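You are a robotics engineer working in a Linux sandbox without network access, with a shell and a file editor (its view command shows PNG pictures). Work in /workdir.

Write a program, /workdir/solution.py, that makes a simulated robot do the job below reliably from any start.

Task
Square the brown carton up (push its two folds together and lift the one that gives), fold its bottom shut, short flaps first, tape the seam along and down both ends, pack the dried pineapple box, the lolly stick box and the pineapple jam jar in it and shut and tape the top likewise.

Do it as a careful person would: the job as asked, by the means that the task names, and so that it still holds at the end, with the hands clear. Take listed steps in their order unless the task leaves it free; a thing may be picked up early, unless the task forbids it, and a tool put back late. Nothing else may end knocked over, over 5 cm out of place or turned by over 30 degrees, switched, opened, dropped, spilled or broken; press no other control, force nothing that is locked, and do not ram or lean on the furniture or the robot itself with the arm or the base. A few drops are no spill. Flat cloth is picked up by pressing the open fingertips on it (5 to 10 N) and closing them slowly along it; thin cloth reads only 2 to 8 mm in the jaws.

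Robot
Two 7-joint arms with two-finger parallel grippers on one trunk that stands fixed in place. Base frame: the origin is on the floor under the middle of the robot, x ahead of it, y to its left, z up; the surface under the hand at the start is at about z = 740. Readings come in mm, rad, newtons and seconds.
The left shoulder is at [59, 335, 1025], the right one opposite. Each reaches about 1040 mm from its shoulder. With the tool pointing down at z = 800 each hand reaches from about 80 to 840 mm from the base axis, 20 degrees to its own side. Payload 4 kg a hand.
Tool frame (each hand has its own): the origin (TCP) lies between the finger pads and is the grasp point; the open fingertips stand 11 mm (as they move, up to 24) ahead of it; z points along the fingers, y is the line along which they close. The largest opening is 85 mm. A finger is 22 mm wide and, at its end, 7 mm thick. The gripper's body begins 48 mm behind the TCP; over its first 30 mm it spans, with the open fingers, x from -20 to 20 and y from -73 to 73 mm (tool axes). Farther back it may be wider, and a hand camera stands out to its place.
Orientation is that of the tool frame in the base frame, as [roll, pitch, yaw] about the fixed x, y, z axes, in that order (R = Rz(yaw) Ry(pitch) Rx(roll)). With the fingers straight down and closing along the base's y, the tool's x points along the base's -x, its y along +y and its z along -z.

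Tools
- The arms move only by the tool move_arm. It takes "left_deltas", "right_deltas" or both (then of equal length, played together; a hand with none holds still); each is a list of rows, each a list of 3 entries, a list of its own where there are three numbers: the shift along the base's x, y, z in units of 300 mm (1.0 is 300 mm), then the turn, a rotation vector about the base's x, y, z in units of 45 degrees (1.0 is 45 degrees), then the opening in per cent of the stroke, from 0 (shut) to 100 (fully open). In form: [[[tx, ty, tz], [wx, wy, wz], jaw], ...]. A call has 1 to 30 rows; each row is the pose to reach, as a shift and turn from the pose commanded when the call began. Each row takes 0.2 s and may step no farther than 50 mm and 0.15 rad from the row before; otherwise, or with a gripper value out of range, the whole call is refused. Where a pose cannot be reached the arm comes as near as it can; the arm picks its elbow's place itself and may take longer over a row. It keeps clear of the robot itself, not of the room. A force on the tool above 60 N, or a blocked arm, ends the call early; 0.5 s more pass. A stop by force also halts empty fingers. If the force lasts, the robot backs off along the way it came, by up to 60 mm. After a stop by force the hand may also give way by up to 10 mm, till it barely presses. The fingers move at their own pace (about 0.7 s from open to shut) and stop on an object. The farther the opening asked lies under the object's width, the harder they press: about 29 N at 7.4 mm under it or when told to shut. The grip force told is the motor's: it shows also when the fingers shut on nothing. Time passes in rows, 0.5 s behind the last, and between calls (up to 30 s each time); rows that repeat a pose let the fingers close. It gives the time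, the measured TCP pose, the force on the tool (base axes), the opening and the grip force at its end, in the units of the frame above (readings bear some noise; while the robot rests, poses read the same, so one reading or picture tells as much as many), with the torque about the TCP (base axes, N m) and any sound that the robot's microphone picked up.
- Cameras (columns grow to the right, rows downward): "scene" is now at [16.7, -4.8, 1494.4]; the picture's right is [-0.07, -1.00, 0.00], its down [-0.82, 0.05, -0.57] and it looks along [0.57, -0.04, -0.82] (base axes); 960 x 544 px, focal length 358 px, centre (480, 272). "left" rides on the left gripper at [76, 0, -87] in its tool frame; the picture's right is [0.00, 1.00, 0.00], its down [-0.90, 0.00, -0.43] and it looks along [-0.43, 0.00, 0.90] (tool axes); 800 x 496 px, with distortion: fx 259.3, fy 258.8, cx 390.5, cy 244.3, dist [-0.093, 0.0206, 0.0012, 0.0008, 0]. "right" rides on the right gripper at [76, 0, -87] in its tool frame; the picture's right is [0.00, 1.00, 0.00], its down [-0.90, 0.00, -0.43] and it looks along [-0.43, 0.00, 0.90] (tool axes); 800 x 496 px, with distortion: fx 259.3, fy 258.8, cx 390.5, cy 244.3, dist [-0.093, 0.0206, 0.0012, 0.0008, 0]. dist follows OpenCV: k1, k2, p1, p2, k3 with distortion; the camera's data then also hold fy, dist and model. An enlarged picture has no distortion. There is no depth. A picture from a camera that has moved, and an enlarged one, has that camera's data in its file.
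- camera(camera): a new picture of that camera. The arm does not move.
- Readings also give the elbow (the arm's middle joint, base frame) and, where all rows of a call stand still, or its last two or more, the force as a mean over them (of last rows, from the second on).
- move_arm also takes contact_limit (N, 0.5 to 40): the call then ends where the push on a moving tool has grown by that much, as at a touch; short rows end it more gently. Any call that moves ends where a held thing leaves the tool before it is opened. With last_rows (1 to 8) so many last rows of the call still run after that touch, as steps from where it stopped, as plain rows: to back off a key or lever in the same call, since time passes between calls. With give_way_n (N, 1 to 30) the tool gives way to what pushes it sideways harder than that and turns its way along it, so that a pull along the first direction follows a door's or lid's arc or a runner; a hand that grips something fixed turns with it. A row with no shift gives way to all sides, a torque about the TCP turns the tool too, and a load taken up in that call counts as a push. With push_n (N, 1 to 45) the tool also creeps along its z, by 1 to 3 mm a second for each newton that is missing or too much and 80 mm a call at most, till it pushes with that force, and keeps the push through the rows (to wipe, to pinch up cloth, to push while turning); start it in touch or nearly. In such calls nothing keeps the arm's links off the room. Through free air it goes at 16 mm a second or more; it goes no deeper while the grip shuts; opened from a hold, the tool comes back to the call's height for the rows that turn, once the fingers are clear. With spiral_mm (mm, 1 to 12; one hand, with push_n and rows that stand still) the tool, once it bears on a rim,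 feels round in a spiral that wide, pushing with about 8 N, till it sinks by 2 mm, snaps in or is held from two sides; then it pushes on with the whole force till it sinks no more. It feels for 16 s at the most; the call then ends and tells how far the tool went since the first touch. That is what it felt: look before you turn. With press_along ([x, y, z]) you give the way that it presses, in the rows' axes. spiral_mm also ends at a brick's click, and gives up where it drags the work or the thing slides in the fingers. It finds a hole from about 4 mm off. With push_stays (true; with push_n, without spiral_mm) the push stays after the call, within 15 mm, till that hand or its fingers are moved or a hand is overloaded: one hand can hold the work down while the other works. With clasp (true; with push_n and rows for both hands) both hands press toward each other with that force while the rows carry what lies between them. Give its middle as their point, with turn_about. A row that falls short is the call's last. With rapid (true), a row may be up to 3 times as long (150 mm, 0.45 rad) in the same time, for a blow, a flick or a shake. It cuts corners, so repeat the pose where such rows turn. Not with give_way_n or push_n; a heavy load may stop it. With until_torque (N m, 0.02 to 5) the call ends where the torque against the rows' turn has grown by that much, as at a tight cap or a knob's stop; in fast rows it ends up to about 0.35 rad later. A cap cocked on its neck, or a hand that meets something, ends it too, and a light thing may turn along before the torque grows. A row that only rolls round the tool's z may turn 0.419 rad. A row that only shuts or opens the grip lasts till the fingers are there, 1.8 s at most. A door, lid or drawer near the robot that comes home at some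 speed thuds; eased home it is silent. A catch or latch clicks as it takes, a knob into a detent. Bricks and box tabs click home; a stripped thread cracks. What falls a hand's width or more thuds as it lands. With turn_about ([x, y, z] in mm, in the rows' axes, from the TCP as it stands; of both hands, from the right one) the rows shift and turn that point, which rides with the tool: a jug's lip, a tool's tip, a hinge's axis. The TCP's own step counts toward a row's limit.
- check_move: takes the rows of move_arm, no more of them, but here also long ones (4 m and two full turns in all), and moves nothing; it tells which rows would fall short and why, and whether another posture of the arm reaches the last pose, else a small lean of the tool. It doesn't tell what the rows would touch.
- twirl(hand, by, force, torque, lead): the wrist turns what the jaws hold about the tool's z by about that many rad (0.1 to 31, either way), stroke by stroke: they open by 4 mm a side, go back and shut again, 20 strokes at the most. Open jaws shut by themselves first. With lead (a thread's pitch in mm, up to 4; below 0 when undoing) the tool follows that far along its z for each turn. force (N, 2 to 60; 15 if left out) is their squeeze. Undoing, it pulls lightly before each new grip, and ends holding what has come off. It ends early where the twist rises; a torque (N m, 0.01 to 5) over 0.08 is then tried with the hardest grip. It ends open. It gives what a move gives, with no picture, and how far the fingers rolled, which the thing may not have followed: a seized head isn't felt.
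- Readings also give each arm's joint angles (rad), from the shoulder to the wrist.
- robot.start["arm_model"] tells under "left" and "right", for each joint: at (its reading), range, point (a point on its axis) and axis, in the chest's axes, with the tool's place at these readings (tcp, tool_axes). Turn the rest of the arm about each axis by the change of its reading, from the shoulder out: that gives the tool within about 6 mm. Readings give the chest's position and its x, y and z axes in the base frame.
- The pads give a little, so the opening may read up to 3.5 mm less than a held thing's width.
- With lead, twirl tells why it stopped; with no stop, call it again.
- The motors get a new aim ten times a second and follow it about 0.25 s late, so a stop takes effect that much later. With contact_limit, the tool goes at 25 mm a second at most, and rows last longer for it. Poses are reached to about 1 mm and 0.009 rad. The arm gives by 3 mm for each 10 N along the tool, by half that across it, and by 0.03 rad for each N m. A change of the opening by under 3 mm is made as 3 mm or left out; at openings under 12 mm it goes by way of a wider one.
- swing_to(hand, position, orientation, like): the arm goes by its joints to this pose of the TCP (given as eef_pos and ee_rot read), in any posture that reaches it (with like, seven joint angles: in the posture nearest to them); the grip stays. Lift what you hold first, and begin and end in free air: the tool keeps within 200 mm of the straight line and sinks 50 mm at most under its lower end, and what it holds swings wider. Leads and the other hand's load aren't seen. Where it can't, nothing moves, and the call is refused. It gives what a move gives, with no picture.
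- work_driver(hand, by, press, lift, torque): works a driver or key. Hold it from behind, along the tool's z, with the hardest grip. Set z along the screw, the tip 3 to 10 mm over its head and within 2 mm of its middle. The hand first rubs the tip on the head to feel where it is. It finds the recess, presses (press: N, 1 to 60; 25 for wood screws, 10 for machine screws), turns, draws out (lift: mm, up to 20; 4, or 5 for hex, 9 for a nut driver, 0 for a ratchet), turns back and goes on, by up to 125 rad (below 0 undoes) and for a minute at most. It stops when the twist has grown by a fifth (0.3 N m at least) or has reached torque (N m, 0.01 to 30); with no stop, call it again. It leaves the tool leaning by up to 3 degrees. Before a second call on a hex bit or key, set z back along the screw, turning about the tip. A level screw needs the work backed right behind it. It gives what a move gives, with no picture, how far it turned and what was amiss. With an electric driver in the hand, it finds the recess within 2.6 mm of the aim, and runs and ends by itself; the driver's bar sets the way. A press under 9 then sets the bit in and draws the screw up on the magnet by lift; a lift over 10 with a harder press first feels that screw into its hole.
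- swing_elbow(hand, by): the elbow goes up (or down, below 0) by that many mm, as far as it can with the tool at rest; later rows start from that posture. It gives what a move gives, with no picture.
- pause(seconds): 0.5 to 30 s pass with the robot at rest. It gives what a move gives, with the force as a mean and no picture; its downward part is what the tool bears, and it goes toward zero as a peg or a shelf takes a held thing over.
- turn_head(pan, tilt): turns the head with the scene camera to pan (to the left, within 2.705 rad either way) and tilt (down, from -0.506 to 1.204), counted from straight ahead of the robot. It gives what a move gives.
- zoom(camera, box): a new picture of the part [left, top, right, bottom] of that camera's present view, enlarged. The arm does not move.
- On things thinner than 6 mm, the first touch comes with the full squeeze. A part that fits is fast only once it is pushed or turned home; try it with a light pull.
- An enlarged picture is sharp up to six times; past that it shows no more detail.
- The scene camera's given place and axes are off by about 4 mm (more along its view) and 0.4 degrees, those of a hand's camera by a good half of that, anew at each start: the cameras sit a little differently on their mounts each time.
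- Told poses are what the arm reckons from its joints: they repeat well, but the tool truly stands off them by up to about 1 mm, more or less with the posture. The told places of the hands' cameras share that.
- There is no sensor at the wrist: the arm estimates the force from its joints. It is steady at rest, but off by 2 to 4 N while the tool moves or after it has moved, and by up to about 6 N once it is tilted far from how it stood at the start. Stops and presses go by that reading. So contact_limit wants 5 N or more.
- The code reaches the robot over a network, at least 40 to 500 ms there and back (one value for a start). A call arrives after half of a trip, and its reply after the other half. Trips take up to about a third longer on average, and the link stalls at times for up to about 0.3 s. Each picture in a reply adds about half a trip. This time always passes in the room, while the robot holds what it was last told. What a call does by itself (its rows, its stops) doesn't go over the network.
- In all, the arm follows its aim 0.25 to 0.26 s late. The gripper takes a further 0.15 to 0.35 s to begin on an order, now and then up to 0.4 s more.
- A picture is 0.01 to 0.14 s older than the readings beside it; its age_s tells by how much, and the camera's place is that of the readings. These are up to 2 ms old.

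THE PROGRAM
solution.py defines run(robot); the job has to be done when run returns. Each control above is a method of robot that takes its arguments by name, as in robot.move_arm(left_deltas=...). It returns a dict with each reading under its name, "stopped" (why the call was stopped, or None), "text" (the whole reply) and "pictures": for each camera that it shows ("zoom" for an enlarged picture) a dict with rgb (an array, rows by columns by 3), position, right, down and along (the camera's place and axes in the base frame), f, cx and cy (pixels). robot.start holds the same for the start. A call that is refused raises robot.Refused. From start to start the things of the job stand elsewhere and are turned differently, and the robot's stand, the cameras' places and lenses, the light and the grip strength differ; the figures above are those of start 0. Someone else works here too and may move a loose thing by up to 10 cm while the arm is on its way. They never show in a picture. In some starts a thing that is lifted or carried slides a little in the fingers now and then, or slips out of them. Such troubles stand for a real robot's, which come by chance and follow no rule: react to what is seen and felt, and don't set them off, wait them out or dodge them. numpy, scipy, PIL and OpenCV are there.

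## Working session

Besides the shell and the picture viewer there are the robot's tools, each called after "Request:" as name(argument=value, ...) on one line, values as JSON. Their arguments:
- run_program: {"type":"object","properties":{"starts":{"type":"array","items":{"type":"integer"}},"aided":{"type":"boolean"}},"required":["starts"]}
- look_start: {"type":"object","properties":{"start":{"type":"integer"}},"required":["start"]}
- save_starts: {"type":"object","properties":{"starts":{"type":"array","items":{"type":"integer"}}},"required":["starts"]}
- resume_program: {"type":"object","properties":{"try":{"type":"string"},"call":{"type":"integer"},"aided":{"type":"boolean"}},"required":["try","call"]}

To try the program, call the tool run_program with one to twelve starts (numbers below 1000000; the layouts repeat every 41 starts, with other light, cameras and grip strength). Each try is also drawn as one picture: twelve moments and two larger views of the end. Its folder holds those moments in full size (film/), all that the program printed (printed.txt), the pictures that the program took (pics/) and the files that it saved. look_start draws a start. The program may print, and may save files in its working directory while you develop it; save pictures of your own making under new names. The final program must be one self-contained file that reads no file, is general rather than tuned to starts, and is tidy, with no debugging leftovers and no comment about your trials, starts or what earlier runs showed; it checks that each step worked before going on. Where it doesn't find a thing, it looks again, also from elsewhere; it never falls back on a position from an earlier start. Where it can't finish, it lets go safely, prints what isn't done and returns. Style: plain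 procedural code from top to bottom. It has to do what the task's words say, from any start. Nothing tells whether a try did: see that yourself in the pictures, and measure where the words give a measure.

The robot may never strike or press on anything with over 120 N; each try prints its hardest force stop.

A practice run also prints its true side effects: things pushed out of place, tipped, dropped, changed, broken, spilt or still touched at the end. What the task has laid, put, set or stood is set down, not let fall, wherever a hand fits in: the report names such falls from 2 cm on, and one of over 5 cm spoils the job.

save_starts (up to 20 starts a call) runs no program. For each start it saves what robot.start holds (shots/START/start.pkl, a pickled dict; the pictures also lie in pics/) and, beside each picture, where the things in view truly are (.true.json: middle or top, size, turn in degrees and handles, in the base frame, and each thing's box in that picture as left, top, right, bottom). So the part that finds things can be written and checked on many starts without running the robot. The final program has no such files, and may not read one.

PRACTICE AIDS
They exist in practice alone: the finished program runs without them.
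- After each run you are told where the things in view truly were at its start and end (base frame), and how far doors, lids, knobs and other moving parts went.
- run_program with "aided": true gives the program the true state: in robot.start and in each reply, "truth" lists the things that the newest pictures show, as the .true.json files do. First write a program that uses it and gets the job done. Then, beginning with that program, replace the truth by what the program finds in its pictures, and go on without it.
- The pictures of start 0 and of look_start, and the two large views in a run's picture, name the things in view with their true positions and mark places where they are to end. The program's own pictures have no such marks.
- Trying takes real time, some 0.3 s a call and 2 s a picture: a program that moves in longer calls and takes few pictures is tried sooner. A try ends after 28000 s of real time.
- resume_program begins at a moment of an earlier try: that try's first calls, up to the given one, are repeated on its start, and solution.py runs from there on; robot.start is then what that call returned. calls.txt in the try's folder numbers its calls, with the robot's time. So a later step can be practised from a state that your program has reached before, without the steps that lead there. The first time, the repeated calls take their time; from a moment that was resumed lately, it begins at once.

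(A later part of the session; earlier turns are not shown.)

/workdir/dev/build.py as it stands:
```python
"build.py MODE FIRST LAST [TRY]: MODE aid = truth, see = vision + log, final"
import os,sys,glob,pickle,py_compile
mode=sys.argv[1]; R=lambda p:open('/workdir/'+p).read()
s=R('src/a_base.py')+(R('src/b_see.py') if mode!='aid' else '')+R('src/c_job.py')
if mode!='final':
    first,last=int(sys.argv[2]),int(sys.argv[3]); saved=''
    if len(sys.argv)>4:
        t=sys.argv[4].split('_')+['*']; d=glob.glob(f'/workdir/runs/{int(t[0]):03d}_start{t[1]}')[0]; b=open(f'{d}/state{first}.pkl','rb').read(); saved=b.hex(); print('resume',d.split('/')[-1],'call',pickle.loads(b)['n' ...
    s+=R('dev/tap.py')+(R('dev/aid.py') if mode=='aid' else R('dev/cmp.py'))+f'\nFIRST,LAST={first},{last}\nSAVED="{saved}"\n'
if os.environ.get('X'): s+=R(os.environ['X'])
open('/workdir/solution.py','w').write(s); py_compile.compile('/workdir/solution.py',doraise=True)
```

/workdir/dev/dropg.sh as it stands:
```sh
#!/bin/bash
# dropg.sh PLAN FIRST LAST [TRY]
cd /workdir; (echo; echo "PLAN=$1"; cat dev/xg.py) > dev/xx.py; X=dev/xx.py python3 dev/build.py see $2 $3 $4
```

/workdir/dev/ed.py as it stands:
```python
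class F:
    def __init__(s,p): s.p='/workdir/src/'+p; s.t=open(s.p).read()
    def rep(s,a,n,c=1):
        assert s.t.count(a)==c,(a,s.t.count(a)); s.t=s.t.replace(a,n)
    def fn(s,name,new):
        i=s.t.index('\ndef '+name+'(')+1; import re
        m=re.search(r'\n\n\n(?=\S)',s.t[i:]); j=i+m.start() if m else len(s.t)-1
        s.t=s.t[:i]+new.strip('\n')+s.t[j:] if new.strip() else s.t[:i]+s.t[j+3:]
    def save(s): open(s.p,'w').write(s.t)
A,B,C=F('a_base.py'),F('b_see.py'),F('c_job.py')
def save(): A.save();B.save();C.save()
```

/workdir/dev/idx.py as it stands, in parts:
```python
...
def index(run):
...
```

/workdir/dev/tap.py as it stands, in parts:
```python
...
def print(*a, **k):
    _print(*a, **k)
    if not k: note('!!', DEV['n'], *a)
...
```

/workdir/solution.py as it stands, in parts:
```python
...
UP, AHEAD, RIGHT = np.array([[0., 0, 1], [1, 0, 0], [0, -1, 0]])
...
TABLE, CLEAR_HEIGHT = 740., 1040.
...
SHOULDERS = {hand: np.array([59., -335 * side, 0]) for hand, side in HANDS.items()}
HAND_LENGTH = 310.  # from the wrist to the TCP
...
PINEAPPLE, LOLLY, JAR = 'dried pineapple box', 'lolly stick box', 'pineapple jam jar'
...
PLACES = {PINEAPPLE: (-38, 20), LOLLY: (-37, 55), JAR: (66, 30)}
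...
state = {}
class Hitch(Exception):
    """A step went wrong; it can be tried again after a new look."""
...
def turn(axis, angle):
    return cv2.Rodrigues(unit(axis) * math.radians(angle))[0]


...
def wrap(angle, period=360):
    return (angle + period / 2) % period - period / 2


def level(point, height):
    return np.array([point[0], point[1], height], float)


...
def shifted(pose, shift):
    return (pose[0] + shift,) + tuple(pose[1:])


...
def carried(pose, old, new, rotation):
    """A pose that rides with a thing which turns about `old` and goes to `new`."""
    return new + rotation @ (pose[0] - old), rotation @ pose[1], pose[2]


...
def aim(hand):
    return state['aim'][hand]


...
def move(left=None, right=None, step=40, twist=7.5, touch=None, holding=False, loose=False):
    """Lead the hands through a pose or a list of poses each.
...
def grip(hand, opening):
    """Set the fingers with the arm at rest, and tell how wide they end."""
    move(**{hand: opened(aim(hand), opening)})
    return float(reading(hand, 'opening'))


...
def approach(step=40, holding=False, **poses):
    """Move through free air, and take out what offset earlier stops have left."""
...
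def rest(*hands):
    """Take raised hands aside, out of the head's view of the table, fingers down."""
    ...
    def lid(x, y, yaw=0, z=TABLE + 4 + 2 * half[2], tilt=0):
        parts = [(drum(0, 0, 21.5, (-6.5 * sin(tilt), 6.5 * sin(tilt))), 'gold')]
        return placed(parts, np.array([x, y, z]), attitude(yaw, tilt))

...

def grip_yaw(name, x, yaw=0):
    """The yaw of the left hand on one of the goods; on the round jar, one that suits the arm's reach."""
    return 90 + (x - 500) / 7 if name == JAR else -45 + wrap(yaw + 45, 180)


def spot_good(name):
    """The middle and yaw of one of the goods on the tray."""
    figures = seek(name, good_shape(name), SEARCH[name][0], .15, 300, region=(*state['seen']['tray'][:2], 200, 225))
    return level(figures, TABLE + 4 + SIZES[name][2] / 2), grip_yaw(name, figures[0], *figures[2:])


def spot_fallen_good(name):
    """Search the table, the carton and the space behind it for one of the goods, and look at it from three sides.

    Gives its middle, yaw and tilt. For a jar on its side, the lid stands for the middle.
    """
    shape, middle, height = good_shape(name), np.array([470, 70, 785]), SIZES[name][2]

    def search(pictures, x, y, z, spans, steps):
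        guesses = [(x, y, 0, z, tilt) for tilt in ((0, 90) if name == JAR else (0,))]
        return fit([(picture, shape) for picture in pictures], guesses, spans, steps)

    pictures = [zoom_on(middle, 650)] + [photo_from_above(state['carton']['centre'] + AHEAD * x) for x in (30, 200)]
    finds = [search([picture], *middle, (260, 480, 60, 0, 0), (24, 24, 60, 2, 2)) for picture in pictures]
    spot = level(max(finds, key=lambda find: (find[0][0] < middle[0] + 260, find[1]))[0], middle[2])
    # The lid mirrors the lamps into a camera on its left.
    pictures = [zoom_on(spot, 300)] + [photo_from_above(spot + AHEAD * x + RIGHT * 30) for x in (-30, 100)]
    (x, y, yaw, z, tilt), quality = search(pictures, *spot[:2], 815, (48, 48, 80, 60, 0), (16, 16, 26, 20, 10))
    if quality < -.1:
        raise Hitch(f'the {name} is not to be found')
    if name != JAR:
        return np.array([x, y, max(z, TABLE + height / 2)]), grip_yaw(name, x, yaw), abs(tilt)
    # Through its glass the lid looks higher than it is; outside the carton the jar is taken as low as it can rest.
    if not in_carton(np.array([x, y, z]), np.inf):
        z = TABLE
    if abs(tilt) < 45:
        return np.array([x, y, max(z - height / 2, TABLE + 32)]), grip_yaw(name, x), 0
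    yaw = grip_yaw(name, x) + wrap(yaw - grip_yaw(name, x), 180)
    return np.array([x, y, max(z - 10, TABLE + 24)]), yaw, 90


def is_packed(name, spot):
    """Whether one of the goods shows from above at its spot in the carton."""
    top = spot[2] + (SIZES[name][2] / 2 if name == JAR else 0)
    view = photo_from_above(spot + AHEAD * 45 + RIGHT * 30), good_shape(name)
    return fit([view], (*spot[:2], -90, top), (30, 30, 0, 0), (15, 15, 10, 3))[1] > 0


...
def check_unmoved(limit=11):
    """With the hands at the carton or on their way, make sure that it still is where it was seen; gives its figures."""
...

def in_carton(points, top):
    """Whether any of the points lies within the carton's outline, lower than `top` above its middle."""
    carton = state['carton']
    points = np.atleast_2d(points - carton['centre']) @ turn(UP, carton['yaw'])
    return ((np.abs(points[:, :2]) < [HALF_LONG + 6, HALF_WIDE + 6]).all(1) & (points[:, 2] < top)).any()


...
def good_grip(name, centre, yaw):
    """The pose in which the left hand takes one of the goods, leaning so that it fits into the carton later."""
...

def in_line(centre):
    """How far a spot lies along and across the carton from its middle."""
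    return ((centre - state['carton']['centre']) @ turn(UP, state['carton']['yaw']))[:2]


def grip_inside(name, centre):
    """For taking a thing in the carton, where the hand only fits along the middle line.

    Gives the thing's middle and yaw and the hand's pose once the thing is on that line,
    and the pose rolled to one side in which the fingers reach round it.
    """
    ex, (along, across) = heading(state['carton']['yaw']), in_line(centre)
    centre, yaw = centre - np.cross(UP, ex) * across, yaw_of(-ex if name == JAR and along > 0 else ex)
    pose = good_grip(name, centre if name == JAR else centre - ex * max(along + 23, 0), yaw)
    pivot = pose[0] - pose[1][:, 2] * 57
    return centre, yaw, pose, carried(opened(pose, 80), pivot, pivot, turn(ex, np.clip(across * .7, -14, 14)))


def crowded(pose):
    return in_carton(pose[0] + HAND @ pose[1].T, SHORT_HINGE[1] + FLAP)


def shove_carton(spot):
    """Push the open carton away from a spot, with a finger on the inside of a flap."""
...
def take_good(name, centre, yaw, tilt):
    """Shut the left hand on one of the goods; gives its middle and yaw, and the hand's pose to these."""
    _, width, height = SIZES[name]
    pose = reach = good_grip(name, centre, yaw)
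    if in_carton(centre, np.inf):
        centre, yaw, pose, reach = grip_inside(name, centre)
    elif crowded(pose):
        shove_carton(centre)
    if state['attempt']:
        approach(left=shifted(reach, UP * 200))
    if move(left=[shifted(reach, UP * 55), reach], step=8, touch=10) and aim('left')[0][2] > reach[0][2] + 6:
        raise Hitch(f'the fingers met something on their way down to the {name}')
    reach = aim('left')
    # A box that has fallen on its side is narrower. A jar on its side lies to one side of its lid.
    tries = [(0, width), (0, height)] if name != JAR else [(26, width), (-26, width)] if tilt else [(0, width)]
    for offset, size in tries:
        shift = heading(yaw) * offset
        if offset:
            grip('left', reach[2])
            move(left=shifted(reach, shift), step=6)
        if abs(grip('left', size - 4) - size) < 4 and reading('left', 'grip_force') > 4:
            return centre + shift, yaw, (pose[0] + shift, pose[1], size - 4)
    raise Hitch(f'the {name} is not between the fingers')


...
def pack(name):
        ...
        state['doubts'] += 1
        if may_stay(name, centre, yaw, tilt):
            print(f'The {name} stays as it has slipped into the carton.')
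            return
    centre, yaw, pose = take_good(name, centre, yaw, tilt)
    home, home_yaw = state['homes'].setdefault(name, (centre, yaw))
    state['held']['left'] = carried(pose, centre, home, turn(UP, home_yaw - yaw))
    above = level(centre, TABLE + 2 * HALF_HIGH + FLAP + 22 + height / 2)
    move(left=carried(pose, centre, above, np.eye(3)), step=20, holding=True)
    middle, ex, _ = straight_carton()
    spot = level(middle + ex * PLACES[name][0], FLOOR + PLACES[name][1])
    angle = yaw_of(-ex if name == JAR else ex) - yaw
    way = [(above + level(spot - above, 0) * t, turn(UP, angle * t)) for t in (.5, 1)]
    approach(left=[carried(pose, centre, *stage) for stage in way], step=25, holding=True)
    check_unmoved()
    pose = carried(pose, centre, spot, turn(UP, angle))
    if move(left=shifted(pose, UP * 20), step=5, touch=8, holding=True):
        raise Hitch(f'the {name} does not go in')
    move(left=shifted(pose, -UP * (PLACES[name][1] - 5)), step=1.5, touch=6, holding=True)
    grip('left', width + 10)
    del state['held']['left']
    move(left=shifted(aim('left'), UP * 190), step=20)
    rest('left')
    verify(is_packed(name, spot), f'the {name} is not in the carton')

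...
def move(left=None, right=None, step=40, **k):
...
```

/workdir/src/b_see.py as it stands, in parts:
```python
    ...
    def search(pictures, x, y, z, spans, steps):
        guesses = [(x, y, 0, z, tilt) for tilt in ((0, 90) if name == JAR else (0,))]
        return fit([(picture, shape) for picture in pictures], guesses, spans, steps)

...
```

```bash
cd /workdir; for s in 469 338 413 474; do echo "## $s"; sed -n '/== 12/,$p' runs/075_start$s/log.txt | grep -E "DROP|SPOT|FIT spot_fallen_good search|!!|While|stays|PACKED|FAILED" | sed -E 's/FIT spot_fallen_good search/F/; s/err.*//; s/dri\[[^]]*\]y[-0-9]*t[-0-9.]* //; s/lol\[[^]]*\]y[-0-9]*t[-0-9.]* //; s/\[ +/[/g; s/  +/ /g; s/\.[0-9]? / /g; s/the pineapple jam jar/jar/g' | awk '/ F /{n++; if(n%4){printf "%s ", $NF; next}} {print}' | cut -c1-150 | head -32; done
```

```text
## 469
284 DROP 1 0 [397 200 969.4] pin[396 195 774]y164t0
!! 284 While trying to pack jar: dropped on purpose
q0.96 q0.86 q0.64 303 F [395 195 25 802 9.6] q0.87 
303 SPOT [395 195 772 ] 75 0 true [396 195 774]y164t0
310 DROP 1 0.95 [396 202 989.4] pin[329 208 770]y41t98
!! 310 While trying to pack jar: dropped on purpose
q0.78 q0.66 q0.62 329 F [308 218 -27 778 94 ] q0.49 
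329 SPOT [308 218 764 ] 152 90 true [329 208 770]y41t98
!! 331 While trying to pack jar: out of reach
q0.77 q0.67 q0.67 352 F [308 219 -29 778 92.5] q0.47 
352 SPOT [308 219 764 ] 150 90 true [329 208 770]y41t98
!! 354 While trying to pack jar: out of reach
q0.77 q0.66 q0.66 375 F [308 218 -27 779 94.5] q0.49 
375 SPOT [308 218 764 ] -27 90 true [329 208 770]y41t98
384 DROP 1 0 [337 203 970.3] pin[363 191 770]y53t90
!! 384 While trying to pack jar: dropped on purpose
q0.52 q0.36 q0.76 403 F [359 200 81 789 90 ] q0.29 
403 SPOT [359 200 764 ] 82 90 true [363 191 770]y53t90
!! 405 While trying to pack jar: the fingers met something on their way down to jar
q0.02 q-1.00 q-1.00 423 F [430 -212 68 808 92.5] q-0.04 
423 SPOT [430 -212 798.6] 69 90 true [433 444 1081]y40t78
!! 423 The pineapple jam jar stays as it has slipped into the carton.
PACKED pineapple jam jar pin[433 444 1081]y40t78
!! 423 == end 423 1008 C[429 -199 790 ] y90 t90 p88 bb90 fb90 lb90 rb90
## 338
278 DROP 1 0 [478 194 969.4] pin[886 160 766]y-104t98
!! 278 While trying to pack jar: dropped on purpose
q0.18 q0.19 q0.12 297 F [420 -132 82 809 88.1] q0.20 
297 SPOT [420 -132 799.9] 83 90 true [886 160 766]y-104t98
!! 297 The pineapple jam jar stays as it has slipped into the carton.
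PACKED pineapple jam jar pin[886 160 766]y-104t98
!! 297 == end 297 702 C[430 -215 790.] y90 t90 p88 bb90 fb90 lb90 rb90
## 413
281 DROP 1 0 [502 170 969.4] pin[502 166 774]y80t0
!! 281 While trying to pack jar: dropped on purpose
q0.92 q0.85 q0.86 300 F [504 166 -41 799 -5.9] q0.99 
300 SPOT [504 166 772 ] 91 0 true [502 166 774]y80t0
307 DROP 1 0.95 [504 173 989.4] pin[504 166 774]y81t0
!! 307 While trying to pack jar: dropped on purpose
q0.97 q0.77 q0.66 326 F [380 174 53 790 8.3] q0.96 
326 SPOT [380 174 772 ] 73 0 true [504 166 774]y81t0
333 DROP 1 0 [382 181 971 ] pin[349 47 770]y-102t0
!! 333 While trying to pack jar: dropped on purpose
q0.99 q0.93 q0.89 352 F [351 46 -10 798 -6.4] q1.00 
352 SPOT [351 46 772 ] 69 0 true [349 47 770]y-102t0
361 DROP 2 0 [378 -58 989.4] pin[352 44 972]y-102t0
!! 361 While trying to pack jar: dropped on purpose
q0.89 q0.63 q-1.00 380 F [299 69 -52 792 -1 ] q0.92 
380 SPOT [299 69 772 ] 61 0 true [352 44 972]y-102t0
387 DROP 1 0 [303 75 989.4] pin[555 -338 26]y5t98
!! 387 While trying to pack jar: dropped on purpose
q0.13 q0.28 q-1.00 406 F [435 -207 65 791 89.3] q0.18 
406 SPOT [435 -207 781.6] 65 90 true [555 -338 26]y5t98
!! 406 The pineapple jam jar stays as it has slipped into the carton.
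PACKED pineapple jam jar pin[555 -338 26]y5t98
!! 406 == end 406 981 C[420 -199 790 ] y89 t90 p88 bb90 fb90 lb90 rb90
## 474
334 DROP 1 0 [706 258 969.4] pin[710 251 774]y-94t0
!! 334 While trying to pack jar: dropped on purpose
q1.00 q0.21 q0.76 353 F [709 252 -44 807 0.1] q0.85 
353 SPOT [709 252 772 ] 120 0 true [710 251 774]y-94t0
360 DROP 1 0.95 [706 258 989.4] pin[576 193 778]y-24t169
!! 360 While trying to pack jar: dropped on purpose
q0.82 q0.73 q0.86 379 F [579 196 55 801 5.6] q0.80 
379 SPOT [579 196 772 ] 101 0 true [576 193 778]y-24t169
386 DROP 1 0 [578 203 971 ] pin[604 195 774]y-23t180
!! 386 While trying to pack jar: dropped on purpose
q0.89 q0.65 q0.80 405 F [606 196 -60 798 3.8] q0.94 
405 SPOT [606 196 772 ] 105 0 true [604 195 774]y-23t180
414 DROP 2 0 [544 41 989.4] pin[705 90 770]y-104t0
!! 414 While trying to pack jar: dropped on purpose
q0.99 q0.20 q1.00 433 F [687 90 -12 810 92.1] q-0.14 
!! 433 While trying to pack jar: jar is not to be found
q0.99 q0.21 q1.00 450 F [691 97 -38 806 92.3] q-0.09 
450 SPOT [691 97 764 ] 141 90 true [705 90 770]y-104t0
462 DROP 1 0 [705 85 989.4] pin[698 -148 766]y110t98
!! 462 While trying to pack jar: dropped on purpose
q0.77 q0.20 q0.86 484 F [719 -142 14 766 79.1] q0.88 
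484 SPOT [719 -142 764 ] 195 90 true [698 -148 766]y110t98
!! 485 While trying to pack jar: out of reach
q0.74 q0.21 q0.79 507 F [719 -141 15 765 79 ] q0.87 
507 SPOT [719 -141 764 ] 195 90 true [698 -148 766]y110t98
!! 508 While trying to pack jar: out of reach
q0.76 q0.20 q0.79 530 F [719 -141 15 766 78.8] q0.88 
530 SPOT [719 -141 764 ] 195 90 true [698 -148 766]y110t98
!! 531 While trying to pack jar: out of reach
q0.74 q0.21 q0.80 553 F [719 -142 14 765 78.6] q0.87 
553 SPOT [719 -142 764 ] 194 90 true [698 -148 766]y110t98
!! 554 While trying to pack jar: out of reach
```

```bash
cd /workdir; python3 - <<'E'
import glob,re
import numpy as np
rows=[]
for f in sorted(glob.glob('runs/0[4-7]*/log.txt')):
    L=open(f).read().split('\n'); step=''
    for i,l in enumerate(L):
        if l.startswith('== '): step=l
        if 'FIT spot_fallen_good' in l and not (i+1<len(L) and 'FIT spot_fallen_good' in L[i+1]):
            v=[float(x) for x in re.search(r'\[([^]]*)\]',l).group(1).split()]; q=float(re.search(r' q(-?[\d.]+)',l).group(1))
            e=re.search(r'err\[([^]]*)\]',l); e=[float(x) for x in e.group(1).split()] if e else [0,0]
            inside=345<v[0]<515 and -370<v[1]<-90
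            rows.append((step.split()[4] if step else '',inside,q,int(np.hypot(*e[:2])),int(v[3]),int(abs(v[4])),f[5:8]))
for name in sorted({r[0] for r in rows}):
    for ins in (True,False):
        R=sorted(r[2:] for r in rows if r[0]==name and r[1]==ins); print(name,ins,len(R),R[:14 if ins and name=='pineapple' else 5])
E
```

```text
dried True 11 [(0.07, 2, 774, 4, '065'), (0.13, 30, 784, 3, '065'), (0.14, 31, 786, 0, '065'), (0.15, 1, 774, 2, '065'), (0.2, 25, 786, 0, '065')]
dried False 29 [(-1.0, 314, 785, 0, '069'), (-1.0, 411, 785, 0, '065'), (-1.0, 411, 785, 0, '065'), (-1.0, 411, 785, 0, '065'), (-1.0, 414, 785, 0, '065')]
lolly True 10 [(0.04, 1, 801, 4, '065'), (0.15, 24, 783, 1, '065'), (0.21, 29, 785, 1, '065'), (0.23, 24, 784, 0, '065'), (0.29, 2, 800, 3, '065')]
lolly False 22 [(-1.0, 403, 785, 0, '065'), (-1.0, 452, 785, 0, '065'), (-1.0, 526, 785, 0, '065'), (0.16, 24, 785, 2, '065'), (0.27, 17, 783, 1, '065')]
pineapple True 12 [(-0.04, 42, 808, 92, '075'), (0.12, 62, 785, 90, '075'), (0.15, 52, 785, 90, '065'), (0.16, 14, 769, 75, '065'), (0.18, 24, 785, 90, '065'), (0.18, 47, 791, 89, '075'), (0.2, 44, 809, 88, '075'), (0.33, 21, 770, 101, '065'), (0.36, 23, 781, 82, '065'), (0.5, 12, 751, 6, '065'), (0.51, 2, 807, 3, '065'), (0.69, 20, 758, 101, '065')]
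pineapple False 70 [(-1.0, 111, 785, 0, '075'), (-1.0, 501, 785, 90, '065'), (-1.0, 508, 785, 0, '075'), (-1.0, 673, 785, 0, '065'), (-1.0, 711, 785, 0, '075')]
```

```bash
cd /workdir; cat > /tmp/e.py <<'E'
exec(open('/workdir/dev/ed.py').read())
i=C.t.index('def in_line('); j=C.t.index('def grip_inside(')
fn=C.t[i:j]; C.t=C.t[:i]+'''def within_reach(pose, centre):
    """A pose of the left hand, tilted about a thing's middle if the wrist would be too near or too far."""
    way = level(pose[0] - pose[1][:, 2] * HAND_LENGTH - SHOULDERS['left'], 0)
    distance = np.linalg.norm(way)
    angle = math.degrees((distance - np.clip(distance, 260, 665)) / HAND_LENGTH)
    return carried(pose, centre, centre, turn(np.cross(way, UP), angle))


'''+C.t[j:]
B.rep('def in_carton(',fn+'def in_carton(')
B.fn('grip_yaw','''def grip_yaw(x, yaw=None):
    """The yaw of the left hand on a thing that lies along a yaw; on the upright jar, one that suits the arm's reach."""
    return 90 + (x - 500) / 7 if yaw is None else -45 + wrap(yaw + 45, 180)
''')
B.rep("grip_yaw(name, figures[0], *figures[2:])","grip_yaw(figures[0], *figures[2:])")
i=B.t.index("    if quality < -.1:\n"); j=B.t.index("def is_packed(")
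B.t=B.t[:i]+'''    spot = np.array([x, y, z])
    # The packed boxes have yellow print, which is a little like the lid.
    on_print = name == JAR and (np.abs(in_line(spot) - [PLACES[LOLLY][0], 0]) < [66, 28]).all()
    if quality < (.35 if on_print else -.1):
        raise Hitch(f'the {name} is not to be found')
    if name != JAR:
        return level(spot, max(z, TABLE + height / 2)), grip_yaw(x, yaw), abs(tilt)
    # Through its glass the lid looks higher than it is; outside the carton the jar is taken as low as it can rest.
    if not in_carton(spot, np.inf):
        z = TABLE
    if abs(tilt) < 45:
        return level(spot, max(z - height / 2, TABLE + 32)), grip_yaw(x), 0
    return level(spot, max(z - 10, TABLE + 24)), grip_yaw(x, yaw), 90


'''+B.t[j:]
C.rep('''    pose = reach = good_grip(name, centre, yaw)
    if in_carton(centre, np.inf):
        centre, yaw, pose, reach = grip_inside(name, centre)
    elif crowded(pose):
        shove_carton(centre)
    if state['attempt']:
        approach(left=shifted(reach, UP * 200))
    if move(left=[shifted(reach, UP * 55), reach], step=8, touch=10) and aim('left')[0][2] > reach[0][2] + 6:
''','''    if in_carton(centre, np.inf):
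        centre, yaw, pose, reach = grip_inside(name, centre)
        near = shifted(reach, UP * 55)
    else:
        pose = good_grip(name, centre, yaw)
        reach, near = within_reach(pose, centre), within_reach(shifted(pose, UP * 55), centre)
        if crowded(reach):
            shove_carton(centre)
    if state['attempt']:
        approach(left=shifted(near, UP * 145))
    if move(left=[near, reach], step=8, touch=10) and aim('left')[0][2] > reach[0][2] + 6:
        grip('left', 82)
''')
C.rep("    move(left=carried(pose, centre, above, np.eye(3)), step=20, holding=True)\n",
      "    move(left=within_reach(shifted(pose, above - centre), above), step=20, holding=True)\n")
C.rep('''    way = [(above + level(spot - above, 0) * t, turn(UP, angle * t)) for t in (.5, 1)]
    approach(left=[carried(pose, centre, *stage) for stage in way], step=25, holding=True)
    check_unmoved()
    pose = carried(pose, centre, spot, turn(UP, angle))
''','''    half_way = above + level(spot - above, 0) / 2
    passing = within_reach(carried(pose, centre, half_way, turn(UP, angle / 2)), half_way)
    pose = carried(pose, centre, spot, turn(UP, angle))
    approach(left=[passing, shifted(pose, UP * (above - spot))], step=25, holding=True)
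    check_unmoved()
''')
save()
E
python3 /tmp/e.py; python3 dev/build.py final; python3 dev/lint.py | head -3; grep -n "grip_yaw" solution.py; dev/dropg.sh "{'dri':[[]],'lol':[[]],'pin':[[(1,.6),(1,.7),(1,.55),(1,.8)]]}" 0 12
```

```text
lines 1571 long []
unused top ['run']
keys Counter({'carton': 25, 'seen': 11, 'picture': 11, 'robot': 9, 'held': 9, 'park': 8, 'reply': 7, 'station': 7, 'doubts': 5, 'mounts': 5, 'aim': 4, 'attempt': 4, 'gun home': 4, 'rips': 3, 'view': 2, 'arm_model': 1, 'gun taken': 1, 'homes': 1})
601:def grip_yaw(x, yaw=None):
609:    return level(figures, TABLE + 4 + SIZES[name][2] / 2), grip_yaw(figures[0], *figures[2:])
635:        return level(spot, max(z, TABLE + height / 2)), grip_yaw(x, yaw), abs(tilt)
640:        return level(spot, max(z - height / 2, TABLE + 32)), grip_yaw(x), 0
641:    return level(spot, max(z - 10, TABLE + 24)), grip_yaw(x, yaw), 90
```

Request:
run_program(starts=[469,338,474,472], aided=true)

```text
start 469: the program ran to its end; ended at 980 s after 414 calls; force stops 0; side effects: none; picture: runs/076_start469/film.png
truly, at the start (base frame, mm): brown carton middle [427.0, -37.0, 742.0], turned -80.0 degrees; dried pineapple box middle [418.0, 262.0, 764.0], turned 159.0 degrees; brown carton inside top [386.0, -44.0, 823.0], turned -80.0 degrees; lolly stick box middle [447.0, 342.0, 759.0], turned 159.0 degrees; pineapple jam jar middle [390.0, 187.0, 774.0], turned 159.0 degrees; teal goods tray middle [419.0, 267.0, 745.0], turned 159.0 degrees; brown carton left wall middle [422.0, -7.0, 748.0], turned to 2.0 degrees (shut 90.0, open 0.0); brown carton back wall middle [455.0, -194.0, 751.0], turned to 178.0 degrees (shut 90.0, open 0.0); brown carton left top flap middle [506.0,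 8.0, 748.0], turned to 0.0 degrees (shut 90.0, open 0.0); brown carton front top flap middle [515.0, -21.0, 742.0], turned to 0.0 degrees (shut 90.0, open 0.0); brown carton back top flap middle [542.0, -179.0, 751.0], turned to 0.0 degrees (shut 90.0, open 0.0); brown carton left bottom flap middle [339.0, -22.0, 748.0], turned to 0.0 degrees (shut 90.0, open 0.0); brown carton front bottom flap middle [340.0, -52.0, 742.0], turned to 0.0 degrees (shut 90.0, open 0.0); brown carton back bottom flap middle [367.0, -209.0, 751.0], turned to 0.0 degrees (shut 90.0, open 0.0); carton leaflet middle [765.0, -138.0, 873.0], turned -90.0 degrees
truly, at the end (base frame, mm): brown carton middle [348.0, -203.0, 790.0], turned 90.0 degrees; dried pineapple box middle [434.0, -167.0, 767.0], turned 90.0 degrees; brown carton inside top [430.0, -203.0, 748.0], turned 90.0 degrees; lolly stick box middle [433.0, -166.0, 802.0], turned 90.0 degrees; pineapple jam jar middle [436.0, -268.0, 773.0], turned 175.0 degrees; brown carton left top flap middle [430.0, -312.0, 875.0], turned to 0.0 degrees (shut 90.0, open 0.0); brown carton left wall middle [430.0, -312.0, 790.0], turned to 87.7 degrees (shut 90.0, open 0.0); brown carton back top flap middle [512.0, -198.0, 879.0], turned to 0.4 degrees (shut 90.0, open 0.0); brown carton front top flap middle [349.0, -203.0, 879.0], turned to 0.5 degrees (shut 90.0, open 0.0); red tape gun middle [440.0, -599.0, 769.0], turned 0.0 degrees; brown carton left bottom flap middle [428.0, -271.0, 746.0], turned to 89.9 degrees (shut 90.0, open 0.0); teal goods tray middle [415.0, 260.0, 745.0], turned 158.0 degrees; brown carton back wall middle [512.0, -198.0, 790.0], turned to 92.3 degrees (shut 90.0, open 0.0); brown carton right top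 flap middle [431.0, -88.0, 875.0], turned to -0.0 degrees (shut 90.0, open 0.0); brown carton front bottom flap middle [389.0, -203.0, 742.0], turned to 90.2 degrees (shut 90.0, open 0.0); brown carton back bottom flap middle [471.0, -197.0, 742.0], turned to 90.2 degrees (shut 90.0, open 0.0)
truly, parts that move: brown carton left wall turns from 90 (shut) to 0 (open) degrees: 2 at the start, 2 to 130.2 on the way, 87.7 at the end; brown carton back wall turns from 90 (shut) to 0 (open) degrees: 178 at the start, 49.8 to 178 on the way, 92.3 at the end; brown carton left top flap turns from 90 (shut) to 0 (open) degrees: 0 at the start, 0 to 0 on the way, 0 at the end; brown carton front top flap turns from 90 (shut) to 0 (open) degrees: 0 at the start, -1 to 2.5 on the way, 0.5 at the end; brown carton back top flap turns from 90 (shut) to 0 (open) degrees: 0 at the start, -1.7 to 2.2 on the way, 0.4 at the end; brown carton left bottom flap turns from 90 (shut) to 0 (open) degrees: 0 at the start, 0 to 94.7 on the way, 89.9 at the end; brown carton front bottom flap turns from 90 (shut) to 0 (open) degrees: 0 at the start, 0 to 90.4 on the way, 90.2 at the end; brown carton back bottom flap turns from 90 (shut) to 0 (open) degrees: 0 at the start, 0 to 90.3 on the way, 90.2 at the end
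While trying to pack the pineapple jam jar: dropped on purpose
While trying to pack the pineapple jam jar: dropped on purpose
While trying to pack the pineapple jam jar: dropped on purpose
While trying to pack the pineapple jam jar: dropped on purpose
== end 414 979.6 C[ 430.  -200.5  790. ] y90 t90 p88 bb90 fb90 lb90 rb90

start 338: the program ran to its end; ended at 1226 s after 546 calls; force stops 0; side effects: none; picture: runs/076_start338/film.png
truly, at the start (base frame, mm): brown carton middle [450.0, -170.0, 742.0], turned -69.0 degrees; dried pineapple box middle [418.0, 131.0, 764.0], turned -46.0 degrees; brown carton inside top [410.0, -185.0, 823.0], turned -69.0 degrees; lolly stick box middle [357.0, 72.0, 759.0], turned -46.0 degrees; pineapple jam jar middle [475.0, 187.0, 774.0], turned -46.0 degrees; teal goods tray middle [414.0, 128.0, 745.0], turned -46.0 degrees; brown carton back bottom flap middle [424.0, -351.0, 751.0], turned to 0.0 degrees (shut 90.0, open 0.0); brown carton back wall middle [507.0, -319.0, 751.0], turned to 178.0 degrees (shut 90.0, open 0.0); brown carton back top flap middle [590.0, -288.0, 751.0], turned to -0.1 degrees (shut 90.0, open 0.0); brown carton front bottom flap middle [367.0, -202.0, 742.0], turned to -0.0 degrees (shut 90.0, open 0.0); brown carton left bottom flap middle [360.0, -173.0, 748.0], turned to 0.0 degrees (shut 90.0, open 0.0); brown carton left wall middle [439.0, -142.0, 748.0], turned to 2.0 degrees (shut 90.0, open 0.0); brown carton front top flap middle [533.0, -138.0, 742.0], turned to -0.0 degrees (shut 90.0, open 0.0); brown carton left top flap middle [518.0, -112.0, 748.0], turned to 0.0 degrees (shut 90.0, open 0.0); carton leaflet middle [759.0, -313.0, 873.0], turned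 -89.0 degrees; red tape gun middle [406.0, -589.0, 769.0], turned 10.0 degrees
truly, at the end (base frame, mm): brown carton middle [347.0, -218.0, 790.0], turned 90.0 degrees; dried pineapple box middle [432.0, -176.0, 767.0], turned -89.0 degrees; brown carton inside top [429.0, -218.0, 748.0], turned 90.0 degrees; lolly stick box middle [432.0, -180.0, 802.0], turned -90.0 degrees; pineapple jam jar middle [598.0, 109.0, 770.0], turned 123.0 degrees; brown carton left top flap middle [428.0, -327.0, 875.0], turned to 0.0 degrees (shut 90.0, open 0.0); brown carton back top flap middle [510.0, -213.0, 879.0], turned to 0.1 degrees (shut 90.0, open 0.0); brown carton front top flap middle [347.0, -218.0, 879.0], turned to 0.9 degrees (shut 90.0, open 0.0); brown carton left wall middle [428.0, -327.0, 790.0], turned to 87.7 degrees (shut 90.0, open 0.0); red tape gun middle [436.0, -615.0, 769.0], turned 0.0 degrees; brown carton left bottom flap middle [427.0, -287.0, 746.0], turned to 89.9 degrees (shut 90.0, open 0.0); brown carton back wall middle [510.0, -213.0, 790.0], turned to 92.3 degrees (shut 90.0, open 0.0); brown carton right top flap middle [429.0, -103.0, 875.0], turned to 0.0 degrees (shut 90.0, open 0.0); brown carton front bottom flap middle [387.0, -218.0, 742.0], turned to 90.2 degrees (shut 90.0, open 0.0); brown carton back bottom flap middle [470.0, -212.0, 742.0], turned to 90.2 degrees (shut 90.0, open 0.0); carton leaflet middle [759.0, -313.0, 873.0], turned -89.0 degrees
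truly, parts that move: brown carton back bottom flap turns from 90 (shut) to 0 (open) degrees: 0 at the start, -1.2 to 90.3 on the way, 90.2 at the end; brown carton back wall turns from 90 (shut) to 0 (open) degrees: 178 at the start, 50.8 to 178 on the way, 92.3 at the end; brown carton back top flap turns from 90 (shut) to 0 (open) degrees: -0.1 at the start, -1.8 to 2.6 on the way, 0.1 at the end; brown carton front bottom flap turns from 90 (shut) to 0 (open) degrees: -0 at the start, -1 to 90.4 on the way, 90.2 at the end; brown carton left bottom flap turns from 90 (shut) to 0 (open) degrees: 0 at the start, 0 to 93.8 on the way, 89.9 at the end; brown carton left wall turns from 90 (shut) to 0 (open) degrees: 2 at the start, 2 to 129.2 on the way, 87.7 at the end; brown carton front top flap turns from 90 (shut) to 0 (open) degrees: -0 at the start, -1.7 to 2.6 on the way, 0.9 at the end; brown carton left top flap turns from 90 (shut) to 0 (open) degrees: 0 at the start, 0 to 0 on the way, 0 at the end
While trying to pack the pineapple jam jar: dropped on purpose
While trying to pack the pineapple jam jar: dropped on purpose
While trying to pack the pineapple jam jar: dropped on purpose
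While trying to pack the pineapple jam jar: dropped on purpose
While trying to pack the pineapple jam jar: stopped in row 3 (left hand): the held thing left the tool
While trying to pack the pineapple jam jar: stopped in row 2 (left hand): the held thing left the tool
While trying to pack the pineapple jam jar: stopped in row 3 (left hand): the held thing left the tool
While trying to pack the pineapple jam jar: stopped in row 3 (left hand): the held thing left the tool
While trying to pack the pineapple jam jar: stopped in row 3 (left hand): the held thing left the tool
While trying to pack the pineapple jam jar: stopped in row 2 (left hand): the held thing left the tool
While trying to pack the pineapple jam jar: stopped in row 3 (left hand): the held thing left the tool
While trying to pack the pineapple jam jar: stopped in row 3 (left hand): the held thing left the tool
== end 546 1226.0 C[ 428.5 -215.5  790. ] y90 t90 p88 bb90 fb90 lb90 rb90

start 474: the program ran to its end; ended at 1787 s after 782 calls; force stops 0; side effects: none; picture: runs/076_start474/film.png
truly, at the start (base frame, mm): brown carton middle [542.0, -2.0, 742.0], turned -104.0 degrees; dried pineapple box middle [626.0, 255.0, 764.0], turned -94.0 degrees; brown carton inside top [502.0, 8.0, 823.0], turned -104.0 degrees; lolly stick box middle [541.0, 262.0, 759.0], turned -94.0 degrees; pineapple jam jar middle [706.0, 249.0, 774.0], turned -94.0 degrees; brown carton back wall middle [503.0, -157.0, 751.0], turned to 178.0 degrees (shut 90.0, open 0.0); brown carton back top flap middle [589.0, -179.0, 751.0], turned to 0.0 degrees (shut 90.0, open 0.0); brown carton back bottom flap middle [417.0, -135.0, 751.0], turned to 0.0 degrees (shut 90.0, open 0.0); brown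 carton left wall middle [550.0, 27.0, 748.0], turned to 2.0 degrees (shut 90.0, open 0.0); brown carton front top flap middle [628.0, -24.0, 742.0], turned to 0.0 degrees (shut 90.0, open 0.0); brown carton left top flap middle [632.0, 6.0, 748.0], turned to 0.0 degrees (shut 90.0, open 0.0); brown carton front bottom flap middle [456.0, 20.0, 742.0], turned to 0.0 degrees (shut 90.0, open 0.0); brown carton left bottom flap middle [468.0, 48.0, 748.0], turned to 0.0 degrees (shut 90.0, open 0.0); red tape gun middle [545.0, -377.0, 769.0], turned -13.0 degrees; carton leaflet middle [861.0, -89.0, 873.0], turned -90.0 degrees; teal goods tray middle [621.0, 256.0, 745.0], turned -94.0 degrees
truly, at the end (base frame, mm): brown carton middle [346.0, -202.0, 790.0], turned 90.0 degrees; dried pineapple box middle [431.0, -161.0, 767.0], turned -90.0 degrees; brown carton inside top [428.0, -202.0, 748.0], turned 90.0 degrees; lolly stick box middle [431.0, -161.0, 802.0], turned -90.0 degrees; pineapple jam jar middle [430.0, -260.0, 773.0], turned -14.0 degrees; brown carton left top flap middle [428.0, -311.0, 875.0], turned to -0.3 degrees (shut 90.0, open 0.0); red tape gun middle [498.0, -449.0, 767.0], turned -152.0 degrees; brown carton left wall middle [428.0, -311.0, 790.0], turned to 87.8 degrees (shut 90.0, open 0.0); brown carton back top flap middle [510.0, -196.0, 879.0], turned to 0.3 degrees (shut 90.0, open 0.0); brown carton front top flap middle [347.0, -202.0, 879.0], turned to 1.2 degrees (shut 90.0, open 0.0); brown carton left bottom flap middle [427.0, -270.0, 746.0], turned to 89.9 degrees (shut 90.0, open 0.0); brown carton back wall middle [510.0, -196.0, 790.0], turned to 92.2 degrees (shut 90.0, open 0.0); brown carton right top flap middle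 [428.0, -87.0, 875.0], turned to -0.0 degrees (shut 90.0, open 0.0); brown carton front bottom flap middle [387.0, -202.0, 742.0], turned to 90.2 degrees (shut 90.0, open 0.0); brown carton back bottom flap middle [469.0, -196.0, 742.0], turned to 90.2 degrees (shut 90.0, open 0.0); teal goods tray middle [621.0, 253.0, 745.0], turned -95.0 degrees
truly, parts that move: brown carton back wall turns from 90 (shut) to 0 (open) degrees: 178 at the start, 49.6 to 178 on the way, 92.2 at the end; brown carton back top flap turns from 90 (shut) to 0 (open) degrees: 0 at the start, -1.5 to 2.9 on the way, 0.3 at the end; brown carton back bottom flap turns from 90 (shut) to 0 (open) degrees: 0 at the start, 0 to 90.3 on the way, 90.2 at the end; brown carton left wall turns from 90 (shut) to 0 (open) degrees: 2 at the start, 2 to 130.4 on the way, 87.8 at the end; brown carton front top flap turns from 90 (shut) to 0 (open) degrees: 0 at the start, -1.1 to 2.3 on the way, 1.2 at the end; brown carton left top flap turns from 90 (shut) to 0 (open) degrees: 0 at the start, -0.3 to 0 on the way, -0.3 at the end; brown carton front bottom flap turns from 90 (shut) to 0 (open) degrees: 0 at the start, 0 to 90.4 on the way, 90.2 at the end; brown carton left bottom flap turns from 90 (shut) to 0 (open) degrees: 0 at the start, 0 to 93.5 on the way, 89.9 at the end
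While trying to tape the bottom to the other end: stopped in row 23 (right hand): the held thing left the tool
While trying to tape the bottom to the other end: out of reach
While trying to tape the bottom to the other end: the gun does not hang in the fingers
While trying to tape the bottom to the other end: the gun has turned in the fingers
While trying to tape the bottom to the other end: stopped in row 8 (right hand): the held thing left the tool
While trying to tape the bottom to the other end: the gun has turned in the fingers
While trying to tape the bottom to the other end: the gun has turned in the fingers
While trying to tape the bottom to the other end: the gun has turned in the fingers
While trying to tape the bottom to the other end: the gun has turned in the fingers
While trying to tape the bottom to the other end: the gun has turned in the fingers
While trying to tape the bottom to the other end: stopped in row 4 (right hand): the held thing left the tool
While trying to pack the pineapple jam jar: dropped on purpose
While trying to pack the pineapple jam jar: dropped on purpose
While trying to pack the pineapple jam jar: dropped on purpose
While trying to pack the pineapple jam jar: dropped on purpose
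== end 782 1786.7 C[ 428. -199.  790.] y90 t90 p88 bb90 fb90 lb90 rb90

start 472: the program ran to its end; ended at 1154 s after 489 calls; force stops 0; side effects: none; picture: runs/076_start472/film.png
truly, at the start (base frame, mm): brown carton middle [432.0, -72.0, 742.0], turned -110.0 degrees; dried pineapple box middle [363.0, 200.0, 764.0], turned 104.0 degrees; brown carton inside top [392.0, -57.0, 823.0], turned -110.0 degrees; lolly stick box middle [445.0, 220.0, 759.0], turned 104.0 degrees; pineapple jam jar middle [285.0, 182.0, 774.0], turned 104.0 degrees; brown carton back wall middle [376.0, -222.0, 751.0], turned to 178.0 degrees (shut 90.0, open 0.0); brown carton back top flap middle [459.0, -253.0, 751.0], turned to 0.0 degrees (shut 90.0, open 0.0); teal goods tray middle [368.0, 202.0, 745.0], turned 104.0 degrees; brown carton left wall middle [442.0, -44.0, 748.0], turned to 2.0 degrees (shut 90.0, open 0.0); brown carton front top flap middle [515.0, -103.0, 742.0], turned to 0.0 degrees (shut 90.0, open 0.0); brown carton back bottom flap middle [293.0, -191.0, 751.0], turned to 0.0 degrees (shut 90.0, open 0.0); brown carton left top flap middle [522.0, -73.0, 748.0], turned to 0.0 degrees (shut 90.0, open 0.0); brown carton front bottom flap middle [348.0, -41.0, 742.0], turned to 0.0 degrees (shut 90.0, open 0.0); brown carton left bottom flap middle [362.0, -14.0, 748.0], turned to 0.0 degrees (shut 90.0, open 0.0); carton leaflet middle [766.0, -72.0, 873.0], turned -104.0 degrees
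truly, at the end (base frame, mm): brown carton middle [348.0, -202.0, 790.0], turned 90.0 degrees; dried pineapple box middle [429.0, -157.0, 767.0], turned 89.0 degrees; brown carton inside top [430.0, -203.0, 748.0], turned 90.0 degrees; lolly stick box middle [429.0, -163.0, 802.0], turned 91.0 degrees; pineapple jam jar middle [429.0, -260.0, 773.0], turned 164.0 degrees; brown carton left top flap middle [429.0, -311.0, 875.0], turned to 0.0 degrees (shut 90.0, open 0.0); brown carton left wall middle [429.0, -311.0, 790.0], turned to 87.7 degrees (shut 90.0, open 0.0); brown carton back top flap middle [512.0, -197.0, 879.0], turned to 0.0 degrees (shut 90.0, open 0.0); brown carton front top flap middle [348.0, -202.0, 879.0], turned to 0.7 degrees (shut 90.0, open 0.0); red tape gun middle [438.0, -599.0, 769.0], turned 0.0 degrees; brown carton left bottom flap middle [428.0, -271.0, 746.0], turned to 89.9 degrees (shut 90.0, open 0.0); brown carton back wall middle [512.0, -197.0, 790.0], turned to 92.3 degrees (shut 90.0, open 0.0); brown carton right top flap middle [430.0, -88.0, 875.0], turned to 0.0 degrees (shut 90.0, open 0.0); teal goods tray middle [362.0, 216.0, 745.0], turned 101.0 degrees; brown carton front bottom flap middle [389.0, -202.0, 742.0], turned to 90.2 degrees (shut 90.0, open 0.0); brown carton back bottom flap middle [471.0, -197.0, 742.0], turned to 90.2 degrees (shut 90.0, open 0.0)
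truly, parts that move: brown carton back wall turns from 90 (shut) to 0 (open) degrees: 178 at the start, 49.7 to 178 on the way, 92.3 at the end; brown carton back top flap turns from 90 (shut) to 0 (open) degrees: 0 at the start, -0.8 to 2.7 on the way, 0 at the end; brown carton left wall turns from 90 (shut) to 0 (open) degrees: 2 at the start, 2 to 130.3 on the way, 87.7 at the end; brown carton front top flap turns from 90 (shut) to 0 (open) degrees: 0 at the start, -1.5 to 1.4 on the way, 0.7 at the end; brown carton back bottom flap turns from 90 (shut) to 0 (open) degrees: 0 at the start, 0 to 90.3 on the way, 90.2 at the end; brown carton left top flap turns from 90 (shut) to 0 (open) degrees: 0 at the start, 0 to 0 on the way, 0 at the end; brown carton front bottom flap turns from 90 (shut) to 0 (open) degrees: 0 at the start, 0 to 90.4 on the way, 90.2 at the end; brown carton left bottom flap turns from 90 (shut) to 0 (open) degrees: 0 at the start, 0 to 93.7 on the way, 89.9 at the end
While trying to pack the pineapple jam jar: dropped on purpose
While trying to pack the pineapple jam jar: dropped on purpose
While trying to pack the pineapple jam jar: dropped on purpose
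While trying to pack the pineapple jam jar: dropped on purpose
While trying to pack the pineapple jam jar: the pineapple jam jar is not between the fingers
While trying to pack the pineapple jam jar: the pineapple jam jar is not to be found
While trying to pack the pineapple jam jar: the pineapple jam jar is not to be found
While trying to pack the pineapple jam jar: the pineapple jam jar is not to be found
While trying to pack the pineapple jam jar: the pineapple jam jar is not to be found
== end 489 1154.3 C[ 430.  -199.5  790. ] y90 t90 p88 bb90 fb90 lb90 rb90
```

```bash
cd /workdir; cmp -s solution.py final_v2.py && echo "solution = final_v2" || echo "solution = dev build"; for s in 338 472; do echo "## $s"; sed -n '/== 12/,$p' runs/076_start$s/log.txt | grep -E "DROP|SPOT|FIT spot_fallen_good search|!!|stays|PACKED|FAILED" | sed -E 's/FIT spot_fallen_good search/F/; s/err.*//; s/dri\[[^]]*\]y[-0-9]*t[-0-9.]* //; s/lol\[[^]]*\]y[-0-9]*t[-0-9.]* //; s/\[ +/[/g; s/  +/ /g; s/\.[0-9]? / /g; s/the pineapple jam jar/jar/g; s/While trying to pack jar: //' | awk '/ F /{n++; if(n%4){printf "%s ", $NF; next}} {print}' | cut -c1-120 | tail -n +13 | head -22; done
```

```text
solution = dev build
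## 338
358 DROP 1 0 [593 119 989.4] pin[594 113 770]y121t0
!! 358 dropped on purpose
q0.98 q1.00 q0.31 377 F [595 112 22 800 2.9] q0.97 
377 SPOT [595 112 772 ] 104 0 true [594 113 770]y121t0
!! 381 stopped in row 3 (left hand): the held thing left the tool
q0.98 q0.99 q0.37 400 F [596 112 33 801 -2.8] q0.97 
400 SPOT [596 112 772 ] 104 0 true [595 112 770]y121t0
!! 404 stopped in row 2 (left hand): the held thing left the tool
q0.95 q0.99 q0.32 423 F [597 112 -28 800 3.7] q0.98 
423 SPOT [597 112 772 ] 104 0 true [596 113 770]y122t0
!! 427 stopped in row 3 (left hand): the held thing left the tool
q0.96 q0.99 q0.39 446 F [595 111 -26 801 2.5] q0.98 
446 SPOT [595 111 772 ] 104 0 true [595 112 770]y122t0
!! 450 stopped in row 3 (left hand): the held thing left the tool
q1.00 q1.00 q0.36 469 F [595 111 -51 800 3.5] q0.97 
469 SPOT [595 111 772 ] 104 0 true [594 111 770]y122t0
!! 473 stopped in row 3 (left hand): the held thing left the tool
q0.99 q0.99 q0.38 492 F [595 110 -18 801 -0.9] q0.98 
492 SPOT [595 110 772 ] 104 0 true [594 111 770]y122t0
!! 496 stopped in row 2 (left hand): the held thing left the tool
q0.99 q0.98 q0.35 515 F [596 110 51 800 4.1] q0.96 
515 SPOT [596 110 772 ] 104 0 true [595 110 770]y122t0
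## 472
358 DROP 1 0 [264 220 989.4] pin[275 250 770]y-62t98
!! 358 dropped on purpose
q0.21 q0.35 q0.85 377 F [258 245 -131 767 18.5] q0.29 
377 SPOT [258 245 772 ] 55 0 true [275 250 770]y-62t98
!! 380 jar is not between the fingers
q0.10 q0.29 q0.13 398 F [440 -207 66 798 91.7] q0.19 
!! 398 jar is not to be found
q0.10 q0.27 q0.17 415 F [440 -207 76 807 89.2] q0.16 
!! 415 jar is not to be found
q0.10 q0.29 q0.14 432 F [439 -207 68 799 90.9] q0.18 
!! 432 jar is not to be found
q0.11 q-1.00 q0.15 449 F [180 -5 -44 733 90.9] q-0.40 
!! 449 jar is not to be found
q0.59 q0.84 q0.68 466 F [300 353 23 762 87.4] q0.69 
466 SPOT [300 353 764 ] 23 90 true [280 348 766]y94t98
PACKED pineapple jam jar pin[429 -260 773]y164t98
!! 489 == end 489 1154 C[430 -199 790 ] y90 t90 p88 bb90 fb90 lb90 rb90
```

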